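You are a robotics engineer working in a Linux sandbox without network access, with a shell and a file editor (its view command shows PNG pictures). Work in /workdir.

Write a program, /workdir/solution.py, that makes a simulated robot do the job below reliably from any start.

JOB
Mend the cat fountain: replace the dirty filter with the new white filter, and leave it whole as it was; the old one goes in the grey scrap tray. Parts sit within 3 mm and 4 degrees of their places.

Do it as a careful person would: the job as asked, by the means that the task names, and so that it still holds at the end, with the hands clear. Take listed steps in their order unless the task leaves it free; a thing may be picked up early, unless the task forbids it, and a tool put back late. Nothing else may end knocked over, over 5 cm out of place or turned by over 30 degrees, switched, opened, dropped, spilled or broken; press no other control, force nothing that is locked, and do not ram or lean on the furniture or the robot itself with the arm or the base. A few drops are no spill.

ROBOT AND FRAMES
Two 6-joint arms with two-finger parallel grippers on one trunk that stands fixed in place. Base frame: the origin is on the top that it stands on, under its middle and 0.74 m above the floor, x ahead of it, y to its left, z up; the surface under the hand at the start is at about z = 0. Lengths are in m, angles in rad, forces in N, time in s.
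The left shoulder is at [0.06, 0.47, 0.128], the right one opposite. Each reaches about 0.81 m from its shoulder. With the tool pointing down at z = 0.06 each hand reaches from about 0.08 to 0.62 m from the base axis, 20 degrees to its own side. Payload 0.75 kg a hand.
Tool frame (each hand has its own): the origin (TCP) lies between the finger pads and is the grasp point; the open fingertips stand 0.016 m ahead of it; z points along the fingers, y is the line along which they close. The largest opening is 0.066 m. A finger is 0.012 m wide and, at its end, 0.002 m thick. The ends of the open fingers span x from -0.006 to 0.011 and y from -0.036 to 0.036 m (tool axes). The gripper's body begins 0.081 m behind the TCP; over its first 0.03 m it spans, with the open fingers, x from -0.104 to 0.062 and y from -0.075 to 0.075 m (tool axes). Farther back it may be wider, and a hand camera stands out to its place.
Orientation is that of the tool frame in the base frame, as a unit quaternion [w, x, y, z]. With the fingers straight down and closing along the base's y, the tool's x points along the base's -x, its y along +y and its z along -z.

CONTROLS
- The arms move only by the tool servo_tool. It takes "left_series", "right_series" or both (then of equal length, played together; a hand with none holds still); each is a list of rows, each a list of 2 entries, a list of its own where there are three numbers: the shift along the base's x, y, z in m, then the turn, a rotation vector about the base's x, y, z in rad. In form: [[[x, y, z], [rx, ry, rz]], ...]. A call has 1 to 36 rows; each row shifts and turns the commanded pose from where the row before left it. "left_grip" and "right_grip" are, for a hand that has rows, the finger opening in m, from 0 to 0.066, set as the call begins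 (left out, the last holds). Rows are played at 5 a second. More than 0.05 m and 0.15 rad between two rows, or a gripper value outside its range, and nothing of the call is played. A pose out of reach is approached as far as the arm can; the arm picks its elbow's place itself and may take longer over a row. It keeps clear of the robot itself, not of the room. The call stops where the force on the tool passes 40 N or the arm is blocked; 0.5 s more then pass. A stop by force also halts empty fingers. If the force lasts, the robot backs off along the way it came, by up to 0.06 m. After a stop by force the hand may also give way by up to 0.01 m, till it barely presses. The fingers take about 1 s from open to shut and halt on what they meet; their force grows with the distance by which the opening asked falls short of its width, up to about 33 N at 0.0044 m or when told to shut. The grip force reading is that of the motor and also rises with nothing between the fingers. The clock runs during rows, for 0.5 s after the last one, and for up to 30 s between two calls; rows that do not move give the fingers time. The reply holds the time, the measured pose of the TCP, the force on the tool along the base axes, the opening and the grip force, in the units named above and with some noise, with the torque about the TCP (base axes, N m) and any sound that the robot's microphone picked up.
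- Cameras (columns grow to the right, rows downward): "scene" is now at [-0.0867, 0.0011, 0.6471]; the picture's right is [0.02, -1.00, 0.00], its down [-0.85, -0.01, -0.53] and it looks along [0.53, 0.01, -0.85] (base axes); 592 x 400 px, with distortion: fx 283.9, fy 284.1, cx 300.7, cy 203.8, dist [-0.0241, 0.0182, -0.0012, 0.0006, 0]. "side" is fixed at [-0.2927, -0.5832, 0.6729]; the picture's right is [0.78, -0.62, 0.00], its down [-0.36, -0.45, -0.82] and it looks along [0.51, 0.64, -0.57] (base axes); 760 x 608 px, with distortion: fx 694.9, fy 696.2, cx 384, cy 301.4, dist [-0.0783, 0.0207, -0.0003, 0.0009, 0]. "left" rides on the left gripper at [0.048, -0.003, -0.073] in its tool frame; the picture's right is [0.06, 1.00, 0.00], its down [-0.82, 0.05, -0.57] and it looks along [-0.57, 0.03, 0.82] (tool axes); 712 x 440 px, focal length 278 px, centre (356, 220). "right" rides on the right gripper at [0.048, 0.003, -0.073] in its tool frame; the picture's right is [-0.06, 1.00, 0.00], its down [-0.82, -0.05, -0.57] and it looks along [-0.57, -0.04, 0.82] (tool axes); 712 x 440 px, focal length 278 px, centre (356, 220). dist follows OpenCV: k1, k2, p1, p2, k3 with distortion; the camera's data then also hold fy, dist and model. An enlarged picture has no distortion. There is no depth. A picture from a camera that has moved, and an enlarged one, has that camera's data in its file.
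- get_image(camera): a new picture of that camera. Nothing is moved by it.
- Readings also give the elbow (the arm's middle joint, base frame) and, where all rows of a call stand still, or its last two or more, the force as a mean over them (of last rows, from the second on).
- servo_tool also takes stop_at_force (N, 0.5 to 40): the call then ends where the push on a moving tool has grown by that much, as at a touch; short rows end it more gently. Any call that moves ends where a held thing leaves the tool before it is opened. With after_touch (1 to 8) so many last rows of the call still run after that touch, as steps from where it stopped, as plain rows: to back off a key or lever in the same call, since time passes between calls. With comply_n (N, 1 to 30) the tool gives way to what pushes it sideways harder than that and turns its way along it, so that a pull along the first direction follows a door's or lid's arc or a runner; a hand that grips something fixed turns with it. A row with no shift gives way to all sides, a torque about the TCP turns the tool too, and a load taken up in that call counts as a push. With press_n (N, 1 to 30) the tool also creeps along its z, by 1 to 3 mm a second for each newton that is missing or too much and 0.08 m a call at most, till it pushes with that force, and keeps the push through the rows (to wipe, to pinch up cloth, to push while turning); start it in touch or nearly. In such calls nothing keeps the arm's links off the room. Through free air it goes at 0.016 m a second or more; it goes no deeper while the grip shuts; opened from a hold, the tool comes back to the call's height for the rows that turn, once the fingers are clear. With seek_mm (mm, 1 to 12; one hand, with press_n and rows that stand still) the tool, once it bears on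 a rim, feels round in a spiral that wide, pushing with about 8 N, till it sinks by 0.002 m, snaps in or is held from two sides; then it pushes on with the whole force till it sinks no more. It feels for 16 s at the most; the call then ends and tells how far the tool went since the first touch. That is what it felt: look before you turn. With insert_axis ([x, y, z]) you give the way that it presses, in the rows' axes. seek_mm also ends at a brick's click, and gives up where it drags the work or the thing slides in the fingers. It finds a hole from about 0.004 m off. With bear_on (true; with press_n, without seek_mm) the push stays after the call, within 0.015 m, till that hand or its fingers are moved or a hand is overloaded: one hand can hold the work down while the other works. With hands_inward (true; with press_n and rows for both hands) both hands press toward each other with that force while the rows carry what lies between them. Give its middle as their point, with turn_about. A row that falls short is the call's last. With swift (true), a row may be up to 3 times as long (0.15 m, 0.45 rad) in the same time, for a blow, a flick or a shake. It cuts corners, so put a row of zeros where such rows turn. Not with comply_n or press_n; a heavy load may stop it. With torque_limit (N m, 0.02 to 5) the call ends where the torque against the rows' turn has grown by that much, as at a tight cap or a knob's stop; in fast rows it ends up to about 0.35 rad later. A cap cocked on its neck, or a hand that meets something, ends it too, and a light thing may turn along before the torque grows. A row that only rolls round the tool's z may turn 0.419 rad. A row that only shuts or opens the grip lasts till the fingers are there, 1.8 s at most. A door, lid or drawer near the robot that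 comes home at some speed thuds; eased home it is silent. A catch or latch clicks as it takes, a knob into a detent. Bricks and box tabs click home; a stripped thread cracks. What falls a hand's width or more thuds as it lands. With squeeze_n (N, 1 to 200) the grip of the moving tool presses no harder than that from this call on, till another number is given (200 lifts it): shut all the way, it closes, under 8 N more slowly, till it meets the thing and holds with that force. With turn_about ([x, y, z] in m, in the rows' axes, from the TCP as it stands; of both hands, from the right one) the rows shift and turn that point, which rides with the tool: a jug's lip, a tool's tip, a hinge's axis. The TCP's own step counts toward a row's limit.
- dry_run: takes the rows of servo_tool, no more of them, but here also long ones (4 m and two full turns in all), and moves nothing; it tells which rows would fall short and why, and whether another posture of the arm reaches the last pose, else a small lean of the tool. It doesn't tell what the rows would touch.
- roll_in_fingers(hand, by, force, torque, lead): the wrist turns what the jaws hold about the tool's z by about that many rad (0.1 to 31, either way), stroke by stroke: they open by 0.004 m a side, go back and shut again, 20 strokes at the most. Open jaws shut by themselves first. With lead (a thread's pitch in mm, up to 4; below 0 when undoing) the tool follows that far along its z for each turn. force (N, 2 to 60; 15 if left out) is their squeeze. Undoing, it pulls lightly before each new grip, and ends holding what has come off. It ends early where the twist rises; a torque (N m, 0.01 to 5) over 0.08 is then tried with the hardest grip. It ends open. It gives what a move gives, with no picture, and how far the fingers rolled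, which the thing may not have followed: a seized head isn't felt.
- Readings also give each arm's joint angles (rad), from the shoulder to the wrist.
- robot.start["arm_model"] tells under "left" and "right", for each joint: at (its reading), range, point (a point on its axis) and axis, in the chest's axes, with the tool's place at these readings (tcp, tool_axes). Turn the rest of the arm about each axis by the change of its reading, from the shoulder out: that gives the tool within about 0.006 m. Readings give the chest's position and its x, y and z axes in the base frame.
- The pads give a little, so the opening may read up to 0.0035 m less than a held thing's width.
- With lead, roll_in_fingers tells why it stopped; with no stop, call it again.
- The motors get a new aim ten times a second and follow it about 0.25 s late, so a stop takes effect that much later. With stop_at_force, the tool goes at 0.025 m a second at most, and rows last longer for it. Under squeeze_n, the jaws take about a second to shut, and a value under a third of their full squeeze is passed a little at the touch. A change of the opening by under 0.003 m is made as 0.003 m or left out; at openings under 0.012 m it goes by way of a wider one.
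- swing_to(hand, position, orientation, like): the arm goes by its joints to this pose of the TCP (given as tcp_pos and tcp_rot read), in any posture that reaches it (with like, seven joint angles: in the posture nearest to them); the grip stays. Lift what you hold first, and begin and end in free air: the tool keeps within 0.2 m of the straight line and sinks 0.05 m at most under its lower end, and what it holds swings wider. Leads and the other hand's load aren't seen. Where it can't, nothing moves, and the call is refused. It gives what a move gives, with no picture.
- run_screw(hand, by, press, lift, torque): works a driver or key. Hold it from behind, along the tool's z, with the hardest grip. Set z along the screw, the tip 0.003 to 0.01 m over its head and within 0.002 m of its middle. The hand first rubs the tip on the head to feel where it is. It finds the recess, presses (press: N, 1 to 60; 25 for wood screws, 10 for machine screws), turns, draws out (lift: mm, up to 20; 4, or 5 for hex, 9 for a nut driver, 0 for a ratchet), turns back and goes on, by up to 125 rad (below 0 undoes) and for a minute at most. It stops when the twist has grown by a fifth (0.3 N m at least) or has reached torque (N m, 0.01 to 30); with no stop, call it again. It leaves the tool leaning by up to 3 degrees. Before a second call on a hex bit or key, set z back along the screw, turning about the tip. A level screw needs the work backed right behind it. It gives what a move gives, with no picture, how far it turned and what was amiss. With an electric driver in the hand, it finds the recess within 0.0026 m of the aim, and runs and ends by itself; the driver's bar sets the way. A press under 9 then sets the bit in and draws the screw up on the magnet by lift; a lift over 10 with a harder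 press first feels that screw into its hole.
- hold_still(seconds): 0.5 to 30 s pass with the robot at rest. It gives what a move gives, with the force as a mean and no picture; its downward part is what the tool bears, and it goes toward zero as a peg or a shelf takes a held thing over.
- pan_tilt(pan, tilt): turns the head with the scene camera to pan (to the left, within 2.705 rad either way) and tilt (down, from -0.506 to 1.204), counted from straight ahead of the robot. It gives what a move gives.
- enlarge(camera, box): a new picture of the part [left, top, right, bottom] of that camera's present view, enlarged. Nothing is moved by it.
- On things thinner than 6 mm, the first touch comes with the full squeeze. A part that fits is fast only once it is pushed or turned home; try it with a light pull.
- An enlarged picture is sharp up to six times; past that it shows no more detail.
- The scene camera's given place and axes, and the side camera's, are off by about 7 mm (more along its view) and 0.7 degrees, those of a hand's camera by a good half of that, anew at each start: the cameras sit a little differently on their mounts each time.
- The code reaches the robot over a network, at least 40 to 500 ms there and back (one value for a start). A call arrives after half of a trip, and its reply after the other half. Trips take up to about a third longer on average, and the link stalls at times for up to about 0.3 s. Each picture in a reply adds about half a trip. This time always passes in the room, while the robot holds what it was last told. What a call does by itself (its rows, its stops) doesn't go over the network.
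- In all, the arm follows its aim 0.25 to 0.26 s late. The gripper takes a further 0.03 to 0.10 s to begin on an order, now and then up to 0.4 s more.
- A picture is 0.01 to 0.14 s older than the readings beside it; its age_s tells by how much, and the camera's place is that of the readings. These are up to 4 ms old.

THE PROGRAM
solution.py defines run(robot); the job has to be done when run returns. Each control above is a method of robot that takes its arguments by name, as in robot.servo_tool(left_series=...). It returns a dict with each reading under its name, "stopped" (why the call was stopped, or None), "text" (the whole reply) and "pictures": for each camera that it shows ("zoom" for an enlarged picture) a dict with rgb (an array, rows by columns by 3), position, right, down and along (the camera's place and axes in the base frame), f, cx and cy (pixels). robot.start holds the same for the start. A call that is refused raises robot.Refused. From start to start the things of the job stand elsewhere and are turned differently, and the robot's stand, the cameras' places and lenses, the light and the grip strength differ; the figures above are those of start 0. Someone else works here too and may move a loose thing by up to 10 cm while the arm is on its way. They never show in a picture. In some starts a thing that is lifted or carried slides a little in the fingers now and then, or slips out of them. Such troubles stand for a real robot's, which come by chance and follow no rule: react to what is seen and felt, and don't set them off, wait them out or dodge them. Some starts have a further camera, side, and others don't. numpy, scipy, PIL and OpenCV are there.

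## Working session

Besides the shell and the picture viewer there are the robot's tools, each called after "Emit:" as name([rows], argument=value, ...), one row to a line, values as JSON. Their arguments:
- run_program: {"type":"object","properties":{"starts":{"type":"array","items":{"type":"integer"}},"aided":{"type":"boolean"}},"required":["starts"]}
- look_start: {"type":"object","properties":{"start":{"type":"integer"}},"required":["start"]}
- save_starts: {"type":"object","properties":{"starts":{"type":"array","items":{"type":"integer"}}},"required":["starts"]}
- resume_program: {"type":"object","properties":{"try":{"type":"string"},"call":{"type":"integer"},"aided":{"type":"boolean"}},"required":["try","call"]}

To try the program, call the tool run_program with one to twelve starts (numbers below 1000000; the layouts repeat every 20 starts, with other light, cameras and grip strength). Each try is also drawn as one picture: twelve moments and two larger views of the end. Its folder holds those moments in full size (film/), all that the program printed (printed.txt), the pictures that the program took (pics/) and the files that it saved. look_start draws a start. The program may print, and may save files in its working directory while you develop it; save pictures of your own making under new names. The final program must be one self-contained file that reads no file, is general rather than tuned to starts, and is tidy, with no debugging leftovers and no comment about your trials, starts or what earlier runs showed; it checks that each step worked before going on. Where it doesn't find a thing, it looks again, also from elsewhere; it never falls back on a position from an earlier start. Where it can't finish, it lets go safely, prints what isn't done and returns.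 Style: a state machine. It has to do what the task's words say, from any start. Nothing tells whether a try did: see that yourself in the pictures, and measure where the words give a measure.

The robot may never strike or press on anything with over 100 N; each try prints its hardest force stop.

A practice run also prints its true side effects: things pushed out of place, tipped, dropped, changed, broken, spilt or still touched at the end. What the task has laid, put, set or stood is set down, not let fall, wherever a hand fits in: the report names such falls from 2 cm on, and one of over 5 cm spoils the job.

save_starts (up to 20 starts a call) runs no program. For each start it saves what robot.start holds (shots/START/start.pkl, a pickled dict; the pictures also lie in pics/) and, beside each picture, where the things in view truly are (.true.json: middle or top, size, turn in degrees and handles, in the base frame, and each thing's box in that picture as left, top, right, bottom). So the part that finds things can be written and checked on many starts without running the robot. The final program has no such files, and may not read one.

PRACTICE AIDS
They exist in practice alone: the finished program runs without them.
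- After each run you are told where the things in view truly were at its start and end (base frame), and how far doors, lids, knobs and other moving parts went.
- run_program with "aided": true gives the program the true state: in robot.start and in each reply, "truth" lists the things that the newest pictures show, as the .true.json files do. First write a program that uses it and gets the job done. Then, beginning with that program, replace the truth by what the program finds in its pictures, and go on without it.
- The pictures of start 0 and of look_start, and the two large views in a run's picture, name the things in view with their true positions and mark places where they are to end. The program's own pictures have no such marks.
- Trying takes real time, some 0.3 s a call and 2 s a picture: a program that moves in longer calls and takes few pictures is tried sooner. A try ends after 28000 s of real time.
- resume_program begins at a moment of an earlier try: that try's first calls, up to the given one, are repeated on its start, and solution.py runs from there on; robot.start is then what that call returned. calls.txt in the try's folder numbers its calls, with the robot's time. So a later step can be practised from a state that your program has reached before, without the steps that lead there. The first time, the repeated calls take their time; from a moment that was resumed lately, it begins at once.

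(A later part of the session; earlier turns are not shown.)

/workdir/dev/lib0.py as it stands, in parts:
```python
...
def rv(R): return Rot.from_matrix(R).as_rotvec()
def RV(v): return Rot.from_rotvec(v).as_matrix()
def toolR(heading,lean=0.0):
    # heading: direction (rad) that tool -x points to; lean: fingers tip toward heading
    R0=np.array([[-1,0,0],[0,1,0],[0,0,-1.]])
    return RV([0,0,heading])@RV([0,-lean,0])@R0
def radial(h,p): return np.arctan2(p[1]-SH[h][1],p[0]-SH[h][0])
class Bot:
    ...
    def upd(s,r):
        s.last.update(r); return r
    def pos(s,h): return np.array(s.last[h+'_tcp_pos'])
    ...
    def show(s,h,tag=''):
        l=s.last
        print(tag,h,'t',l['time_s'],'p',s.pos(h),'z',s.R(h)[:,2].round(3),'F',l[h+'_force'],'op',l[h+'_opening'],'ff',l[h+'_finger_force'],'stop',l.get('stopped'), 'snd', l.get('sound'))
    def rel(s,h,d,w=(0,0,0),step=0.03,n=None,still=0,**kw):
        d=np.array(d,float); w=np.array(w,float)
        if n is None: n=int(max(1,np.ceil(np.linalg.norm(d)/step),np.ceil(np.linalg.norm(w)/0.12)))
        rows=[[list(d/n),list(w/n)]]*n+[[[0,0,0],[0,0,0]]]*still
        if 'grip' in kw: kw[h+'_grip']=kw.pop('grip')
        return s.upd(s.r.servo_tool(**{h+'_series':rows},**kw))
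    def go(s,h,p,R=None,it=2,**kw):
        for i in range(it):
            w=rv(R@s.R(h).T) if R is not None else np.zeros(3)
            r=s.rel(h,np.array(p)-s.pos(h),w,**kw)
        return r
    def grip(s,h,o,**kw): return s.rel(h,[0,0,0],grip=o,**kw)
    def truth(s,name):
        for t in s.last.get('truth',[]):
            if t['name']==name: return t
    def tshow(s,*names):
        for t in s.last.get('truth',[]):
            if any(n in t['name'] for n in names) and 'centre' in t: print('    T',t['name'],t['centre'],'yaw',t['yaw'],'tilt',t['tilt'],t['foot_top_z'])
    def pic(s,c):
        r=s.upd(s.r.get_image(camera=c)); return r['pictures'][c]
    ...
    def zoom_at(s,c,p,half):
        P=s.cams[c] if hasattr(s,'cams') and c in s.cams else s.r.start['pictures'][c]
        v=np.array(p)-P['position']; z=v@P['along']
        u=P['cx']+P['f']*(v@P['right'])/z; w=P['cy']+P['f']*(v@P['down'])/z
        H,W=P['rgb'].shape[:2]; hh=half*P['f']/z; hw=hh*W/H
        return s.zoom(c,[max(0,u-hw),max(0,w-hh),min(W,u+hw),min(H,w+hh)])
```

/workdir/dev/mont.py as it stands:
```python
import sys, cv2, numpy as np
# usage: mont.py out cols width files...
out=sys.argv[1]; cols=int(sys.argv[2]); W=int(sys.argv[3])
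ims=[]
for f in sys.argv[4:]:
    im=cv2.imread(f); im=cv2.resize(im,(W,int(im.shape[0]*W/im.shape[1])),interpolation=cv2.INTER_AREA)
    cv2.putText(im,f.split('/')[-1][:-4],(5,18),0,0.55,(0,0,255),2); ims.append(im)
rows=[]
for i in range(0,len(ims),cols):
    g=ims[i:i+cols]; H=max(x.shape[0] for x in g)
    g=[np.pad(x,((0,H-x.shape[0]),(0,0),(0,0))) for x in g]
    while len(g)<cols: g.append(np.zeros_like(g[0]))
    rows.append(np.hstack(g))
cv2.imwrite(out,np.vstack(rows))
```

View /workdir/pics/a.png

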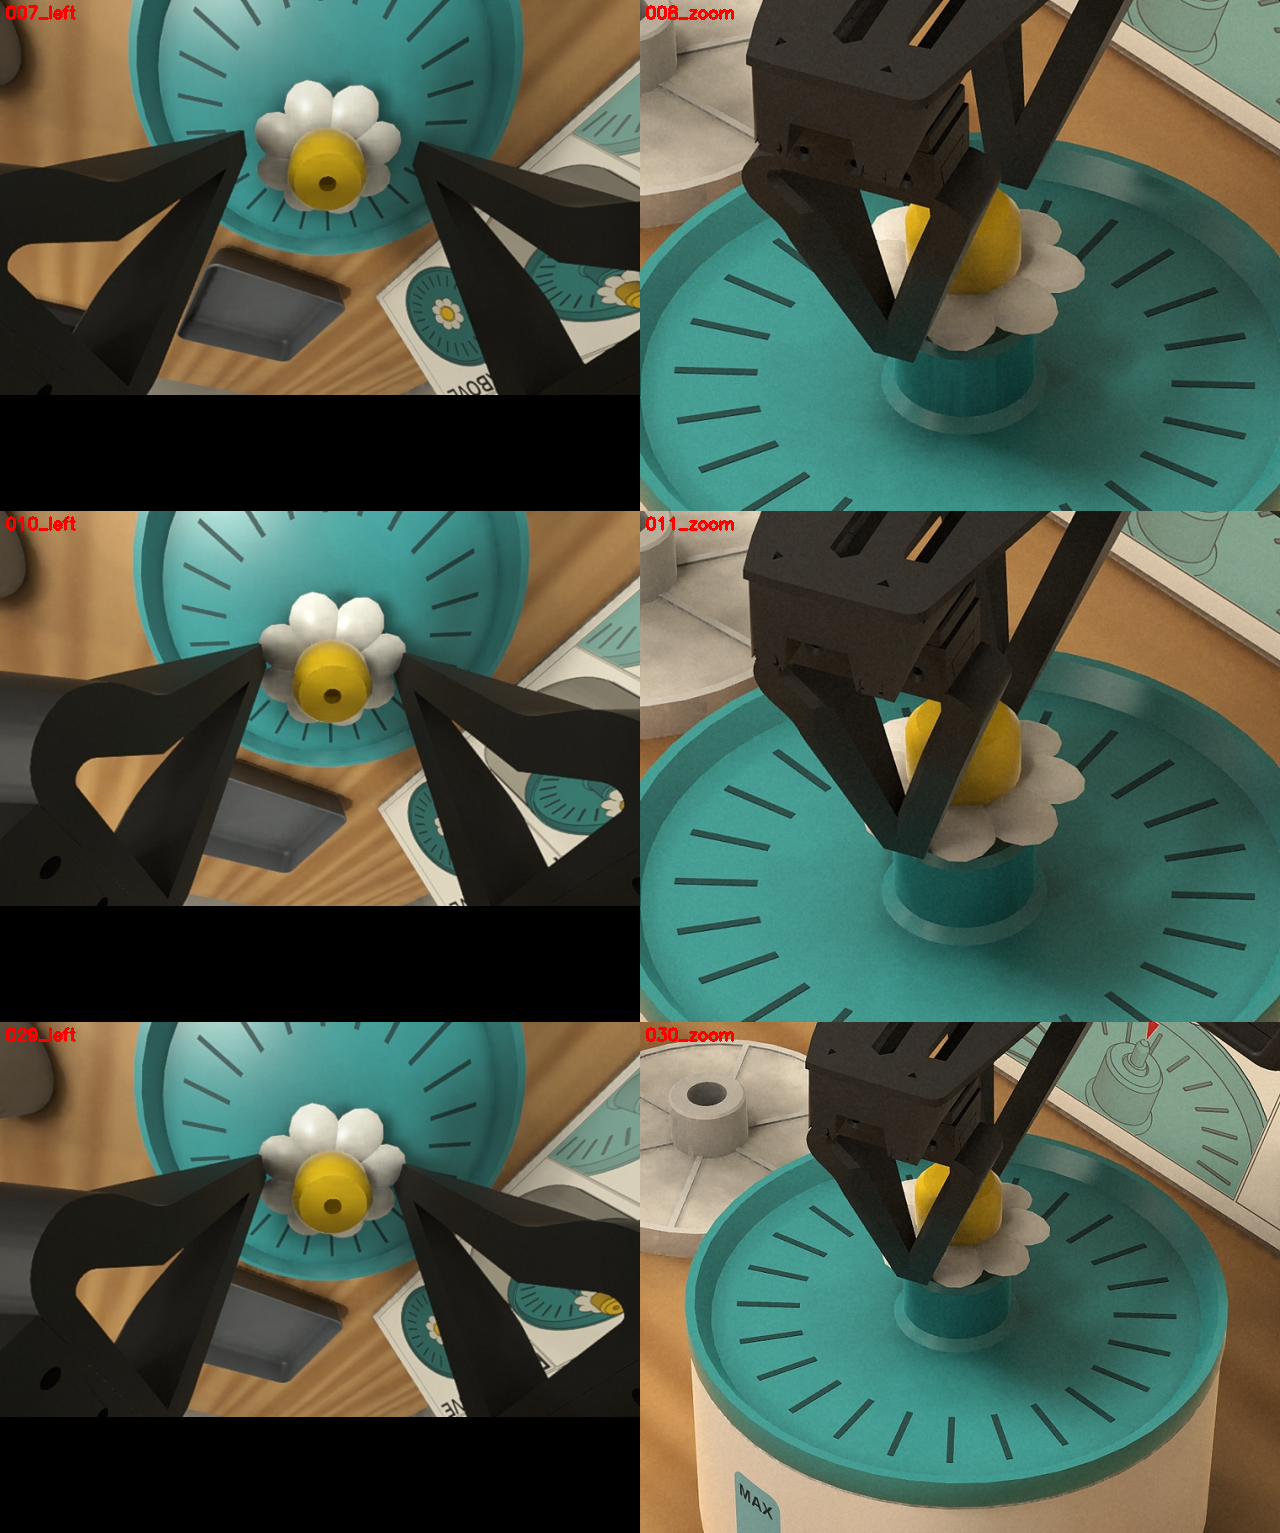

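```bash
cd /workdir; cat > dev/e3.py <<'EOF'
def run(robot):
    b=Bot(robot)
    c=np.array(b.truth('daisy spout')['centre'])
    h='left'; o='right'
    R=toolR(radial(h,c),np.radians(15))
    b.go(h,c+[0,0,0.08],R,it=1)
    b.go(h,c+[0,0,0.04],R,it=2); b.show(h,'above')
    b.go(h,c+[0,0,0.018],R,it=2); b.show(h,'at')
    r=b.grip(h,0.0); b.show(h,'grip'); b.tshow('tank','dish','daisy')
    b.pic(h); b.zoom_at('side',c,0.06)
    a=radial(o,c); u=np.array([np.cos(a),np.sin(a),0])
    Ro=toolR(a,np.radians(50))@RV([0,0,np.radians(90)])
    print(Ro)
    p=np.array([c[0],c[1],0.105])-u*0.057
    b.go(o,p-u*0.12+[0,0,0.08],Ro,it=1,grip=0.0); b.show(o,'pre')
    b.go(o,p+[0,0,0.025],Ro,it=2); b.show(o,'pre2')
    b.pic('side'); b.pic(o)
    for i in range(12):
        r=b.rel(o,[0,0,-0.005]); b.show(o,'press')
        if r[o+'_force'][2]>20: break
    b.pic('side'); b.zoom_at('scene',c,0.1)
    b.tshow('tank')
    for i in range(14):
        r=b.rel(h,[0,0,0.004]); b.show(h,'pull'); print('     ',r[o+'_force'],r[o+'_tcp_pos']); b.tshow('tank','daisy')
        if 'sound' in r['text']: print(r['text'][-200:], r.keys())
        if b.pos(h)[2]>0.175: break
    b.pic(h); b.zoom_at('side',c,0.08)
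EOF
cat dev/lib0.py dev/e3.py > solution.py
```

```text
(no output)
```

Emit:
run_program(starts=[6], aided=true)

```text
start 6: the program ran to its end; ended at 39 s after 41 calls; force stops 0; side effects: cf dish is still touched; cf flower is still touched; picture: runs/005_start6/film.png
truly, at the start (base frame, m): fountain tank middle [0.257, 0.085, 0.064], turned -89.0 degrees; white filter middle [0.33, 0.322, 0.016], turned -82.0 degrees; teal dish middle [0.257, 0.085, 0.098], turned -89.0 degrees; daisy spout middle [0.257, 0.085, 0.131], turned -89.0 degrees; scrap top [0.321, -0.215, 0.004], turned -90.0 degrees; leaflet middle [0.55, 0.092, 0.133], turned -89.0 degrees; grey scrap tray middle [0.321, -0.215, 0.018], turned -90.0 degrees
truly, at the end (base frame, m): fountain tank middle [0.256, 0.089, 0.064], turned -85.0 degrees; white filter middle [0.33, 0.322, 0.016], turned -82.0 degrees; teal dish middle [0.257, 0.089, 0.098], turned -120.0 degrees; daisy spout middle [0.259, 0.085, 0.159], turned -85.0 degrees; scrap top [0.321, -0.215, 0.004], turned -90.0 degrees; grey scrap tray middle [0.321, -0.215, 0.018], turned -90.0 degrees; leaflet middle [0.55, 0.092, 0.133], turned -89.0 degrees
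76] z [ 0.096 -0.191 -0.977] F [-2.9, 3.0, -19.6] op 0.0252 ff 32.8 stop None snd None
      [1.3, 1.7, 15.9] [0.2417, 0.0425, 0.1088]
    T fountain tank [0.255, 0.088, 0.064] yaw -86.0 tilt 0 [0.0, 0.127]
    T daisy spout [0.255, 0.088, 0.131] yaw -86.0 tilt 0 [0.117, 0.145]
pull left t 33.5 p [0.2563 0.0884 0.1524] z [ 0.096 -0.187 -0.978] F [-3.3, 4.1, -5.1] op 0.0252 ff 33.3 stop None snd None
      [0.8, 0.8, 15.6] [0.2394, 0.0436, 0.1087]
    T fountain tank [0.256, 0.089, 0.064] yaw -85.0 tilt 0 [0.0, 0.127]
    T daisy spout [0.256, 0.088, 0.135] yaw -85.0 tilt 1 [0.121, 0.149]
pull left t 34.4 p [0.2568 0.0877 0.1558] z [ 0.097 -0.188 -0.977] F [-1.0, 1.5, -3.4] op 0.0252 ff 32.7 stop None snd None
      [-0.2, -0.9, 17.5] [0.2394, 0.0436, 0.1086]
    T fountain tank [0.256, 0.089, 0.064] yaw -85.0 tilt 0 [0.0, 0.127]
    T daisy spout [0.257, 0.088, 0.138] yaw -85.0 tilt 1 [0.124, 0.153]
pull left t 35.3 p [0.2579 0.0856 0.1609] z [ 0.1   -0.194 -0.976] F [0.7, -0.8, -3.6] op 0.0252 ff 32.8 stop None snd None
      [-0.5, -2.8, 19.5] [0.2394, 0.0436, 0.1086]
    T fountain tank [0.256, 0.089, 0.064] yaw -85.0 tilt 0 [0.0, 0.127]
    T daisy spout [0.258, 0.086, 0.143] yaw -85.0 tilt 0 [0.129, 0.158]
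pull left t 36.2 p [0.2578 0.0862 0.1633] z [ 0.098 -0.19  -0.977] F [0.0, -1.1, -3.9] op 0.0252 ff 33.2 stop None snd None
      [-1.3, -3.7, 19.9] [0.2394, 0.0436, 0.1086]
    T fountain tank [0.256, 0.089, 0.064] yaw -85.0 tilt 0 [0.0, 0.127]
    T daisy spout [0.258, 0.086, 0.146] yaw -85.0 tilt 0 [0.132, 0.16]
pull left t 37.1 p [0.2584 0.0851 0.1678] z [ 0.099 -0.193 -0.976] F [0.3, -1.2, -3.7] op 0.0252 ff 33.0 stop None snd None
      [-0.4, -3.1, 17.9] [0.2394, 0.0436, 0.1086]
    T fountain tank [0.256, 0.089, 0.064] yaw -85.0 tilt 0 [0.0, 0.127]
    T daisy spout [0.258, 0.085, 0.15] yaw -85.0 tilt 0 [0.136, 0.165]
pull left t 38.0 p [0.2585 0.0855 0.1712] z [ 0.098 -0.19  -0.977] F [0.0, -1.2, -3.1] op 0.0252 ff 33.2 stop None snd None
      [-0.9, -3.3, 19.6] [0.2394, 0.0436, 0.1086]
    T fountain tank [0.256, 0.089, 0.064] yaw -85.0 tilt 0 [0.0, 0.127]
    T daisy spout [0.258, 0.085, 0.154] yaw -85.0 tilt 0 [0.14, 0.168]
pull left t 38.9 p [0.2584 0.0851 0.176 ] z [ 0.099 -0.193 -0.976] F [1.4, -0.1, -3.2] op 0.0252 ff 33.1 stop None snd None
      [-0.8, -3.1, 18.7] [0.2394, 0.0436, 0.1086]
    T fountain tank [0.256, 0.089, 0.064] yaw -85.0 tilt 0 [0.0, 0.127]
    T daisy spout [0.259, 0.085, 0.159] yaw -85.0 tilt 0 [0.145, 0.173]
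```

```bash
cd /workdir; head -c 5200 runs/005_start6/printed.txt | grep -v 'T daisy' | cut -c1-130; python3 dev/mont.py pics/a.png 3 560 $(ls runs/005_start6/pics/*.png | tail -8 | sed -n '1,2p;4,8p')
```

```text
above left t 5.0 p [0.2551 0.0838 0.1715] z [ 0.12  -0.236 -0.964] F [-0.2, -0.1, 2.8] op 0.066 ff 0.1 stop None snd None
at left t 6.9 p [0.2577 0.0856 0.1477] z [ 0.117 -0.227 -0.967] F [-0.9, 0.4, 0.3] op 0.066 ff 0.0 stop None snd None
grip left t 8.3 p [0.2566 0.0848 0.1474] z [ 0.117 -0.227 -0.967] F [-2.0, 1.6, 0.4] op 0.0255 ff 32.5 stop None snd None
    T fountain tank [0.257, 0.085, 0.064] yaw -89.0 tilt 0 [0.0, 0.127]
    T teal dish [0.257, 0.085, 0.098] yaw -89.0 tilt 0 [0.081, 0.115]
[[-0.9424  0.215   0.2562]
 [ 0.3345  0.6058  0.7219]
 [-0.      0.766  -0.6428]]
pre right t 12.6 p [ 0.2009 -0.0852  0.1892] z [ 0.275  0.711 -0.647] F [0.7, 0.2, 2.9] op 0.0 ff 26.2 stop None snd None
pre2 right t 15.2 p [0.2353 0.0337 0.1254] z [ 0.245  0.722 -0.647] F [-1.8, -4.6, -1.4] op 0.0 ff 26.2 stop None snd None
press right t 16.6 p [0.2361 0.0343 0.1264] z [ 0.247  0.725 -0.643] F [-2.0, -2.5, 1.5] op 0.0 ff 25.8 stop None snd None
press right t 17.5 p [0.2367 0.0363 0.1254] z [ 0.248  0.73  -0.636] F [0.2, 0.4, 2.0] op 0.0 ff 25.9 stop None snd None
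press right t 18.4 p [0.2371 0.0363 0.1208] z [ 0.251  0.732 -0.634] F [0.2, 2.6, 2.5] op 0.0 ff 26.6 stop None snd None
press right t 19.3 p [0.2371 0.0364 0.1156] z [ 0.251  0.732 -0.634] F [0.3, 1.6, 3.4] op 0.0 ff 25.0 stop None snd None
press right t 20.2 p [0.2372 0.0356 0.1107] z [ 0.25   0.732 -0.634] F [0.8, 2.1, 2.9] op 0.0 ff 26.3 stop None snd None
press right t 21.1 p [0.2377 0.0369 0.1103] z [ 0.252  0.738 -0.626] F [-0.2, 0.1, 5.0] op 0.0 ff 25.8 stop None snd None
press right t 22.0 p [0.2389 0.0382 0.1101] z [ 0.255  0.745 -0.617] F [1.0, 0.0, 8.6] op 0.0 ff 25.7 stop None snd None
press right t 22.9 p [0.2402 0.0388 0.1097] z [ 0.26   0.75  -0.608] F [0.6, 0.2, 11.4] op 0.0 ff 25.6 stop None snd None
press right t 23.8 p [0.2415 0.04   0.1096] z [ 0.265  0.754 -0.6  ] F [0.6, -4.0, 14.5] op 0.0 ff 25.7 stop None snd None
press right t 24.7 p [0.2424 0.0404 0.109 ] z [ 0.268  0.759 -0.593] F [0.6, -3.0, 16.5] op 0.0 ff 25.0 stop None snd None
press right t 26.6 p [0.2429 0.0409 0.1087] z [ 0.273  0.762 -0.587] F [-0.1, -4.8, 18.9] op 0.0 ff 26.1 stop None snd None
press right t 27.6 p [0.2425 0.0413 0.1087] z [ 0.272  0.764 -0.585] F [-1.6, -7.1, 20.6] op 0.0 ff 25.8 stop None snd None
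    T fountain tank [0.257, 0.085, 0.064] yaw -89.0 tilt 0 [0.0, 0.127]
pull left t 29.0 p [0.2565 0.085  0.1473] z [ 0.116 -0.222 -0.968] F [-0.3, -1.5, -5.2] op 0.0252 ff 32.2 stop None snd None
      [-0.8, -8.1, 21.2] [0.2425, 0.0414, 0.1087]
    T fountain tank [0.257, 0.085, 0.064] yaw -89.0 tilt 0 [0.0, 0.127]
pull left t 30.0 p [0.2566 0.0849 0.1473] z [ 0.112 -0.217 -0.97 ] F [-1.6, -1.4, -7.0] op 0.0252 ff 32.5 stop None snd None
      [0.0, -6.9, 19.3] [0.2425, 0.0414, 0.1087]
    T fountain tank [0.257, 0.085, 0.064] yaw -89.0 tilt 0 [0.0, 0.127]
pull left t 30.9 p [0.2566 0.0852 0.1473] z [ 0.11  -0.216 -0.97 ] F [0.4, -3.0, -13.1] op 0.0252 ff 32.9 stop None snd None
      [2.0, -2.3, 17.4] [0.2425, 0.0416, 0.1087]
    T fountain tank [0.257, 0.085, 0.064] yaw -88.0 tilt 0 [0.0, 0.127]
pull left t 31.8 p [0.2557 0.0867 0.1476] z [ 0.103 -0.205 -0.973] F [0.1, -2.3, -18.1] op 0.0252 ff 32.9 stop None snd None
      [0.5, 0.0, 16.5] [0.2419, 0.0422, 0.1089]
    T fountain tank [0.256, 0.087, 0.064] yaw -88.0 tilt 0 [0.0, 0.128]
pull left t 32.6 p [0.2552 0.0878 0.1476] z [ 0.096 -0.191 -0.977] F [-2.9, 3.0, -19.6] op 0.0252 ff 32.8 stop None snd None
      [1.3, 1.7, 15.9] [0.2417, 0.0425, 0.1088]
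    T fountain tank [0.255, 0.088, 0.064] yaw -86.0 tilt 0 [0.0, 0.127]
pull left t 33.5 p [0.2563 0.0884 0.1524] z [ 0.096 -0.187 -0.978] F [-3.3, 4.1, -5.1] op 0.0252 ff 33.3 stop None snd None
      [0.8, 0.8, 15.6] [0.2394, 0.0436, 0.1087]
    T fountain tank [0.256, 0.089, 0.064] yaw -85.0 tilt 0 [0.0, 0.127]
pull left t 34.4 p [0.2568 0.0877 0.1558] z [ 0.097 -0.188 -0.977] F [-1.0, 1.5, -3.4] op 0.0252 ff 32.7 stop None snd None
      [-0.2, -0.9, 17.5] [0.2394, 0.0436, 0.1086]
    T fountain tank [0.256, 0.089, 0.064] yaw -85.0 tilt 0 [0.0, 0.127]
pull left t 35.3 p [0.2579 0.0856 0.1609] z [ 0.1   -0.194 -0.976] F [0.7, -0.8, -3.6] op 0.0252 ff 32.8 stop None snd None
      [-0.5, -2.8, 19.5] [0.2394, 0.0436, 0.1086]
    T fountain tank [0.256, 0.089, 0.064] yaw -85.0 tilt 0 [0.0, 0.127]
pull left t 36.2 p [0.2578 0.0862 0.1633] z [ 0.098 -0.19  -0.977] F [0.0, -1.1, -3.9] op 0.0252 ff 33.2 stop None snd None
      [-1.3, -3.7, 19.9] [0.2394, 0.0436, 0.1086]
    T fountain tank [0.256, 0.089, 0.064] ya
```

View /workdir/pics/a.png

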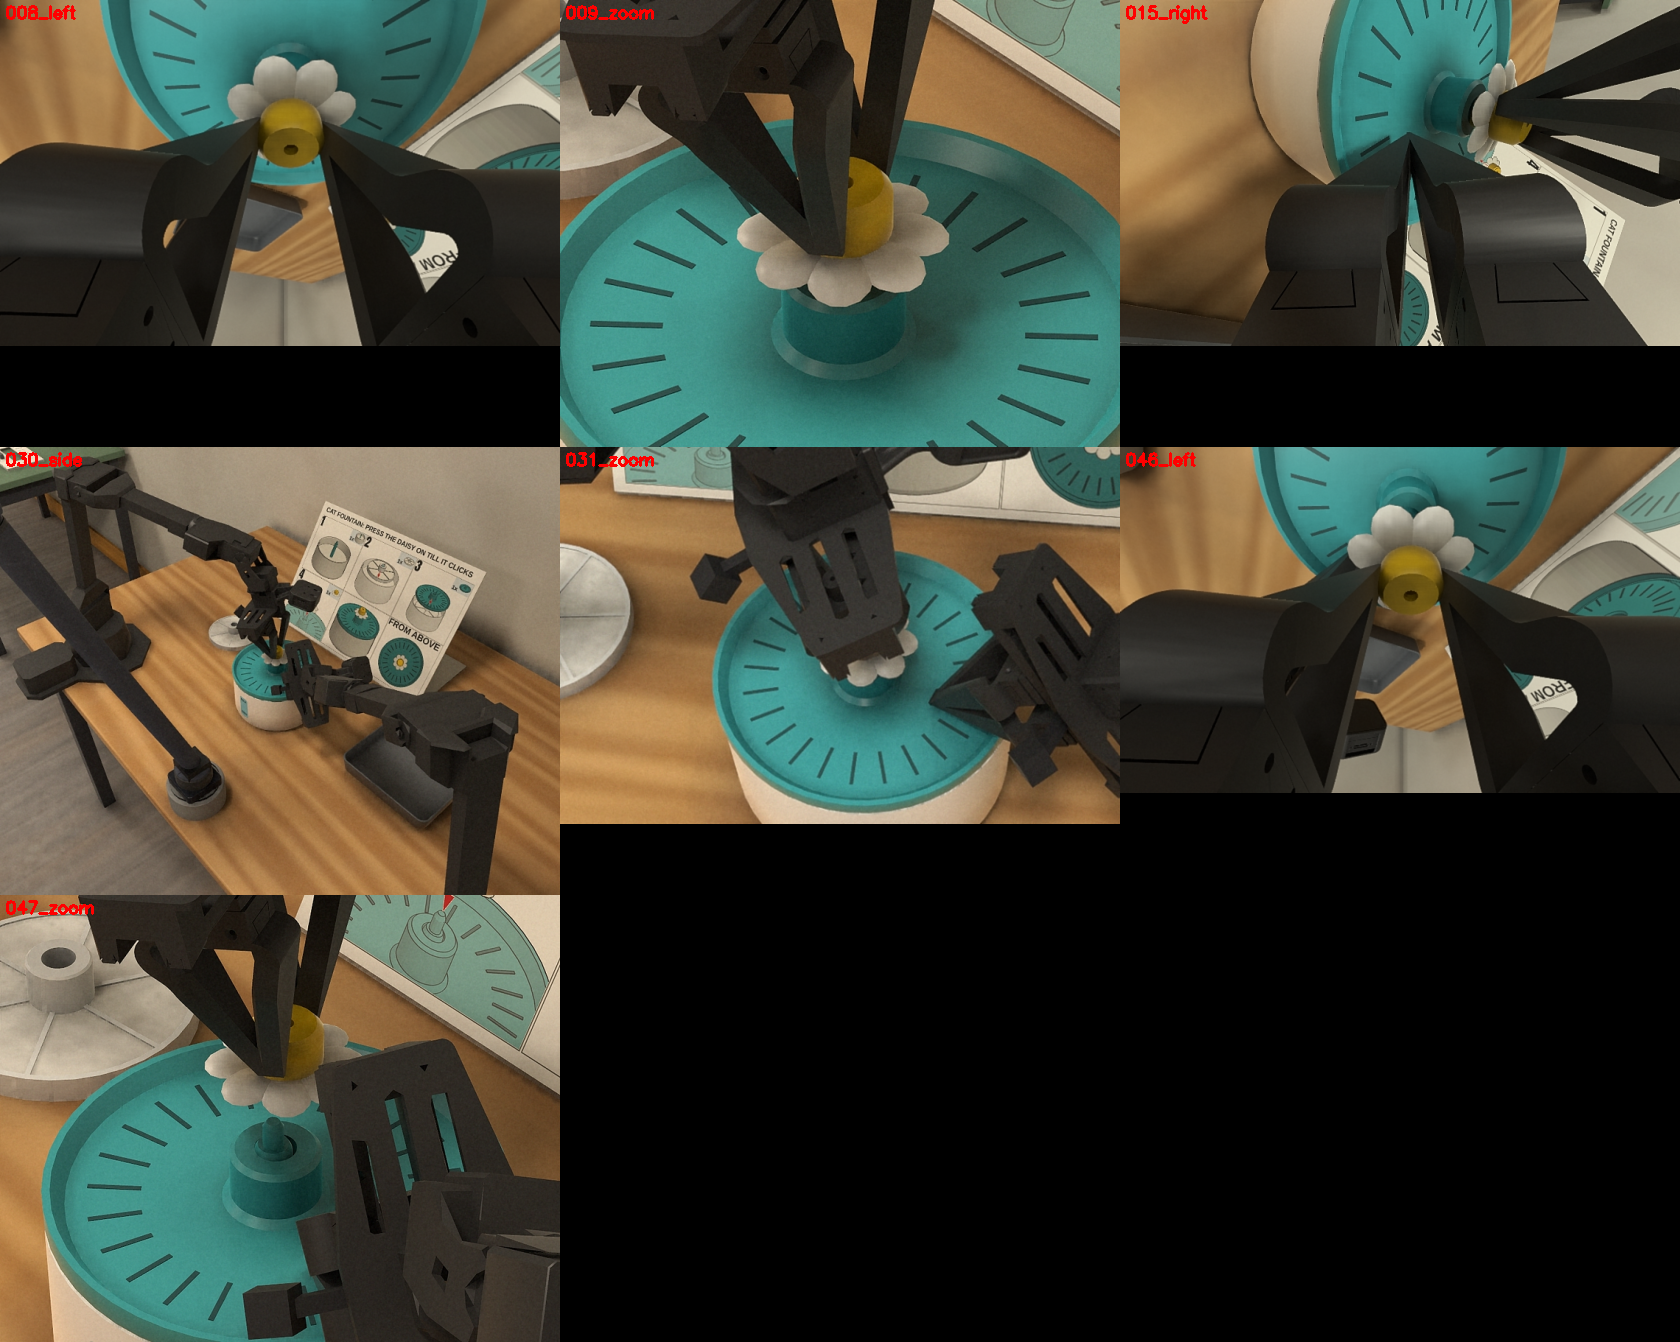

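```bash
cd /workdir; cat > dev/e4.py <<'EOF'
def zoomc(b,cam,p,half):
    b.cams={cam:b.pic(cam)}
    return b.zoom_at(cam,p,half)
def run(robot):
    b=Bot(robot)
    b.pic('side')
    c=np.array(b.truth('fountain tank')['centre'])*[1,1,0]
    h='left'; o='right'
    b.rel(o,[0,0,0.04]); b.tshow('dish')
    a=radial(o,c); u=np.array([np.cos(a),np.sin(a),0])
    Ro=toolR(a+0.3,np.radians(50))@RV([0,0,np.radians(90)])
    b.go(o,c-u*0.16+[0,0,0.17],Ro,it=1,grip=0.066); b.show(o,'obs')
    R=b.R(h)
    b.rel(h,[0,0,0.02])
    zoomc(b,o,c+[0,0,0.14],0.05)
    # park daisy
    park=np.array([0.17,0.23,0])
    b.go(h,park+[0,0,0.2],R,it=1); b.go(h,park+[0,0,0.045],R,it=1); 
    for i in range(4):
        b.rel(h,[0,0,-0.004]); b.show(h,'down'); b.tshow('daisy')
    b.grip(h,0.066); b.rel(h,[0,0,0.05]); b.pic(h); b.tshow('daisy'); b.rel(h,[0,0,0.1])
    b.go(h,c+[0,0,0.17],R,it=2); zoomc(b,h,c+[0,0,0.12],0.03)
    b.go(h,c+[0,0,0.117],R,it=2); b.grip(h,0); b.show(h,'dish'); b.pic(h)
    for i in range(3):
        b.rel(h,[0,0,0.03],step=0.01); b.show(h,'up'); b.tshow('dish','tank')
    zoomc(b,o,c+[0,0,0.13],0.11)
    park=np.array([0.12,0.27,0])
    b.go(h,[0.3,0.3,0.22],R,it=1)
    zoomc(b,o,c+[0,0,0.1],0.06)
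    b.zoom_at('scene',c+[0,0,0.09],0.1)
    b.zoom_at('side',c+[0,0,0.09],0.08)
    b.tshow('filter','dish','tank')
    print(b.last['truth'])
EOF
cat dev/lib0.py dev/e4.py > solution.py; tail -3 runs/005_start6/calls.txt
```

```text
39 38.9 s servo_tool
40 39.0 s get_image
41 39.3 s enlarge
```

Emit:
resume_program(try="005_start6", call=39, aided=true)

```text
start 6: the program crashed; ended at 69 s after 32 calls; force stops 0; side effects: cf dish is still touched; picture: runs/006_start6/film.png
truly, at the start (base frame, m): fountain tank middle [0.257, 0.085, 0.064], turned -89.0 degrees; white filter middle [0.33, 0.322, 0.016], turned -82.0 degrees; teal dish middle [0.257, 0.085, 0.098], turned -89.0 degrees; daisy spout middle [0.257, 0.085, 0.131], turned -89.0 degrees; scrap top [0.321, -0.215, 0.004], turned -90.0 degrees; leaflet middle [0.55, 0.092, 0.133], turned -89.0 degrees; grey scrap tray middle [0.321, -0.215, 0.018], turned -90.0 degrees
truly, at the end (base frame, m): fountain tank middle [0.256, 0.089, 0.064], turned -85.0 degrees; white filter middle [0.33, 0.322, 0.016], turned -82.0 degrees; teal dish middle [0.304, 0.298, 0.215], turned -120.0 degrees; daisy spout middle [0.169, 0.235, 0.014], turned -84.0 degrees; dirty filter middle [0.255, 0.09, 0.069], turned -86.0 degrees; scrap top [0.321, -0.215, 0.004], turned -90.0 degrees; grey scrap tray middle [0.321, -0.215, 0.018], turned -90.0 degrees; leaflet middle [0.55, 0.092, 0.133], turned -89.0 degrees
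 [0.081, 0.115]
obs right t 41.8 p [ 0.2053 -0.0566  0.1707] z [ 0.029  0.76  -0.649] F [3.0, 5.0, -1.7] op 0.066 ff 0.1 stop None snd None
down left t 47.9 p [0.1689 0.2347 0.0467] z [ 0.108 -0.208 -0.972] F [0.6, -0.4, 2.8] op 0.0252 ff 32.6 stop None snd None
    T daisy spout [0.169, 0.234, 0.029] yaw -85.0 tilt 1 [0.015, 0.044]
down left t 48.8 p [0.1684 0.2348 0.0428] z [ 0.11  -0.209 -0.972] F [0.4, 0.7, 2.7] op 0.0252 ff 33.4 stop None snd None
    T daisy spout [0.168, 0.235, 0.026] yaw -85.0 tilt 1 [0.011, 0.04]
down left t 49.7 p [0.1684 0.2346 0.0393] z [ 0.109 -0.206 -0.972] F [0.1, -0.6, 3.2] op 0.0252 ff 32.8 stop None snd None
    T daisy spout [0.169, 0.234, 0.022] yaw -85.0 tilt 1 [0.008, 0.037]
down left t 50.6 p [0.1679 0.235  0.0345] z [ 0.109 -0.206 -0.972] F [0.0, -0.4, 3.9] op 0.0252 ff 32.9 stop None snd None
    T daisy spout [0.168, 0.235, 0.017] yaw -85.0 tilt 1 [0.003, 0.032]
    T daisy spout [0.169, 0.235, 0.014] yaw -84.0 tilt 0 [0.0, 0.028]
dish left t 61.5 p [0.2561 0.0888 0.1158] z [ 0.099 -0.189 -0.977] F [-0.2, 1.5, 7.1] op 0.0327 ff 32.9 stop None snd None
up left t 63.2 p [0.2554 0.0901 0.1281] z [ 0.085 -0.162 -0.983] F [3.2, -4.8, -6.5] op 0.0327 ff 32.7 stop None snd None
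    T fountain tank [0.256, 0.089, 0.064] yaw -85.0 tilt 1 [0.0, 0.128]
    T teal dish [0.255, 0.09, 0.11] yaw -120.0 tilt 1 [0.091, 0.129]
up left t 64.5 p [0.2551 0.0905 0.1557] z [ 0.08  -0.152 -0.985] F [0.9, -0.4, -5.3] op 0.0327 ff 33.2 stop None snd None
    T fountain tank [0.256, 0.089, 0.064] yaw -85.0 tilt 0 [0.0, 0.127]
    T teal dish [0.255, 0.091, 0.137] yaw -121.0 tilt 1 [0.119, 0.155]
up left t 65.8 p [0.2554 0.0892 0.1858] z [ 0.08  -0.152 -0.985] F [-0.4, -0.8, -5.4] op 0.0327 ff 33.1 stop None snd None
    T fountain tank [0.256, 0.089, 0.064] yaw -85.0 tilt 0 [0.0, 0.127]
    T teal dish [0.255, 0.09, 0.168] yaw -121.0 tilt 1 [0.149, 0.186]
Traceback (most recent call last):
  File "solution.py", line 80, in run
    b.zoom_at('scene',c+[0,0,0.09],0.1)
    ~~~~~~~~~^^^^^^^^^^^^^^^^^^^^^^^^^^
  File "solution.py", line 46, in zoom_at
    P=s.cams[c] if hasattr(s,'cams') and c in s.cams else s.r.start['pictures'][c]
                                                          ~~~~~~~~~~~~~~~~~~~~~^^^
KeyError: 'scene'
```

```bash
cd /workdir; ls runs/006_start6/pics/*.png; python3 dev/mont.py pics/a.png 3 560 $(ls runs/006_start6/pics/*.png | tail -10 | sed -n '1,6p;8,10p')
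```

```text
runs/006_start6/pics/047_side.png
runs/006_start6/pics/052_right.png
runs/006_start6/pics/053_zoom.png
runs/006_start6/pics/064_left.png
runs/006_start6/pics/069_left.png
runs/006_start6/pics/070_zoom.png
runs/006_start6/pics/074_left.png
runs/006_start6/pics/079_right.png
runs/006_start6/pics/080_zoom.png
runs/006_start6/pics/083_right.png
runs/006_start6/pics/084_zoom.png
```

View /workdir/pics/a.png

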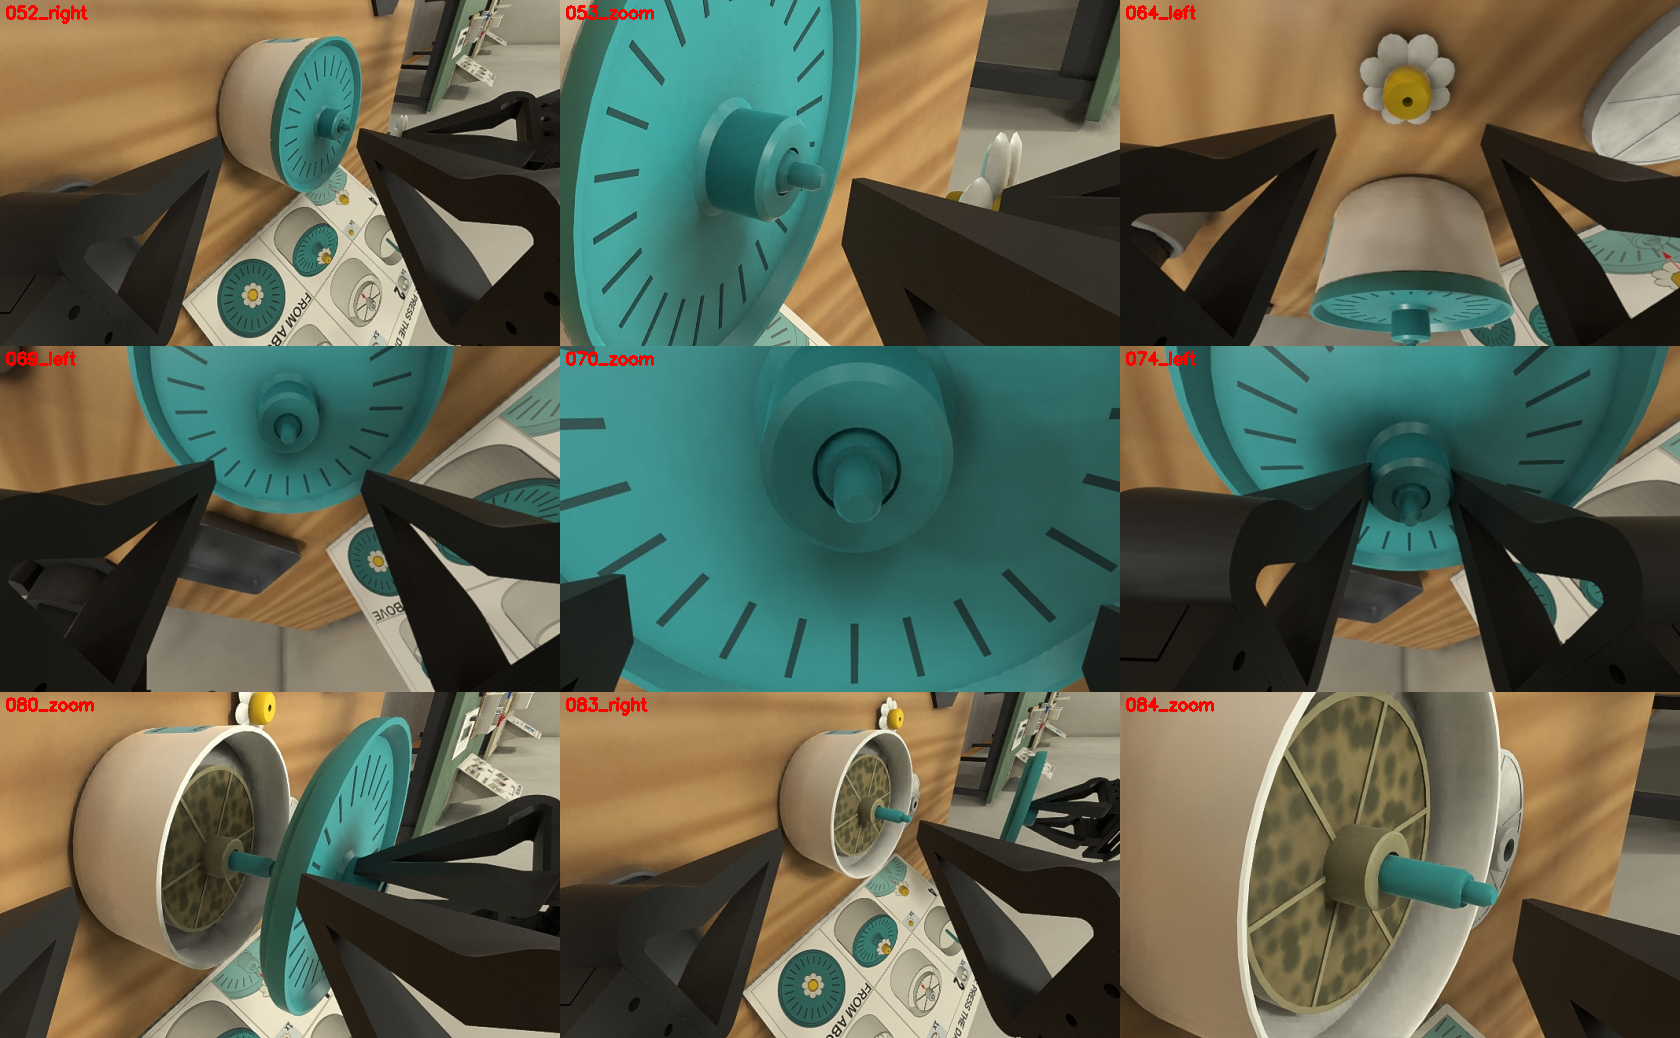

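```bash
cd /workdir; cat > dev/e5.py <<'EOF'
def run(robot):
    b=Bot(robot)
    rng=np.random.default_rng(0)
    log=[]
    for h in ('left','right'):
        cp=b.pos(h); cR=b.R(h)
        def play(rows,tag):
            nonlocal cp,cR
            for d,w in rows:
                cp=cp+d; cR=RV(w)@cR
            r=b.upd(robot.servo_tool(**{h+'_series':[[list(map(float,d)),list(map(float,w))] for d,w in rows]}))
            log.append(dict(h=h,tag=tag,cp=cp,cR=cR,p=b.pos(h),R=b.R(h),q=r[h+'_joint angles'],F=r[h+'_force'],T=r[h+'_torque'],mF=r.get(h+'_mean force'),t=r['time_s']))
        def to(p,R,tag,step=0.03):
            d=p-cp; w=rv(R@cR.T); n=int(max(1,np.ceil(np.linalg.norm(d)/step),np.ceil(np.linalg.norm(w)/0.12)))
            play([(d/n,w/n)]*n,tag)
        Z=np.zeros(3)
        s=1 if h=='left' else -1
        for c in (np.array([0.27,0.03*s,0.21]),np.array([0.2,0.2*s,0.12])):
            R=toolR(radial(h,c),np.radians(20))
            to(np.array([c[0],c[1],0.25]),R,'big')
            to(c,R,'big')
            for i in range(10):
                dp=rng.normal(0,0.012,3); dw=rng.normal(0,0.05,3)
                to(c+dp,RV(dw)@R,'rand')
                play([(Z,Z)]*3,'wait')
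                if i%2==0:
                    # decaying dither
                    rows=[]; prev=Z; pw=Z
                    a=radial(h,c); t=np.array([-np.sin(a),np.cos(a),0]); u=np.array([np.cos(a),np.sin(a),0])
                    for k,amp in enumerate([1,-0.85,0.7,-0.6,0.5,-0.4,0.3,-0.2,0]):
                        cur=amp*(0.006*t+0.006*np.array([0,0,1])+0.003*u); cw=amp*(0.0*t)
                        rows.append((cur-prev,cw-pw)); prev=cur; pw=cw
                    play(rows,'dither')
        to(np.array([0.25,0.3*s,0.28]),toolR(radial(h,[0.25,0.3*s])),'big')
    pickle.dump((log,robot.start['arm_model']),open('log.pkl','wb'))
EOF
cat dev/lib0.py dev/e5.py > solution.py
```

```text
(no output)
```

Emit:
run_program(starts=[6,5])

```text
start 6: the program ran to its end; ended at 164 s after 110 calls; force stops 0; side effects: none; picture: runs/007_start6/film.png
truly, at the start (base frame, m): fountain tank middle [0.257, 0.085, 0.064], turned -89.0 degrees; white filter middle [0.33, 0.322, 0.016], turned -82.0 degrees; teal dish middle [0.257, 0.085, 0.098], turned -89.0 degrees; daisy spout middle [0.257, 0.085, 0.131], turned -89.0 degrees; scrap top [0.321, -0.215, 0.004], turned -90.0 degrees; leaflet middle [0.55, 0.092, 0.133], turned -89.0 degrees; grey scrap tray middle [0.321, -0.215, 0.018], turned -90.0 degrees
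truly, at the end (base frame, m): fountain tank middle [0.257, 0.085, 0.064], turned -89.0 degrees; white filter middle [0.33, 0.322, 0.016], turned -82.0 degrees; teal dish middle [0.257, 0.085, 0.098], turned -89.0 degrees; daisy spout middle [0.257, 0.085, 0.131], turned -89.0 degrees; scrap top [0.321, -0.215, 0.004], turned -90.0 degrees; grey scrap tray middle [0.321, -0.215, 0.018], turned -90.0 degrees; leaflet middle [0.55, 0.092, 0.133], turned -89.0 degrees

start 5: the program ran to its end; ended at 149 s after 110 calls; force stops 0; side effects: none; picture: runs/007_start5/film.png
truly, at the start (base frame, m): fountain tank middle [0.312, -0.001, 0.064], turned -92.0 degrees; white filter middle [0.283, 0.241, 0.016], turned -94.0 degrees; teal dish middle [0.312, -0.001, 0.098], turned -92.0 degrees; daisy spout middle [0.312, -0.001, 0.131], turned -92.0 degrees; scrap top [0.321, -0.286, 0.004], turned -90.0 degrees; grey scrap tray middle [0.321, -0.286, 0.018], turned -90.0 degrees; leaflet middle [0.605, -0.014, 0.133], turned -92.0 degrees
truly, at the end (base frame, m): fountain tank middle [0.312, -0.001, 0.064], turned -92.0 degrees; white filter middle [0.283, 0.241, 0.016], turned -94.0 degrees; teal dish middle [0.312, -0.001, 0.098], turned -92.0 degrees; daisy spout middle [0.312, -0.001, 0.131], turned -92.0 degrees; scrap top [0.321, -0.286, 0.004], turned -90.0 degrees; grey scrap tray middle [0.321, -0.286, 0.018], turned -90.0 degrees
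```

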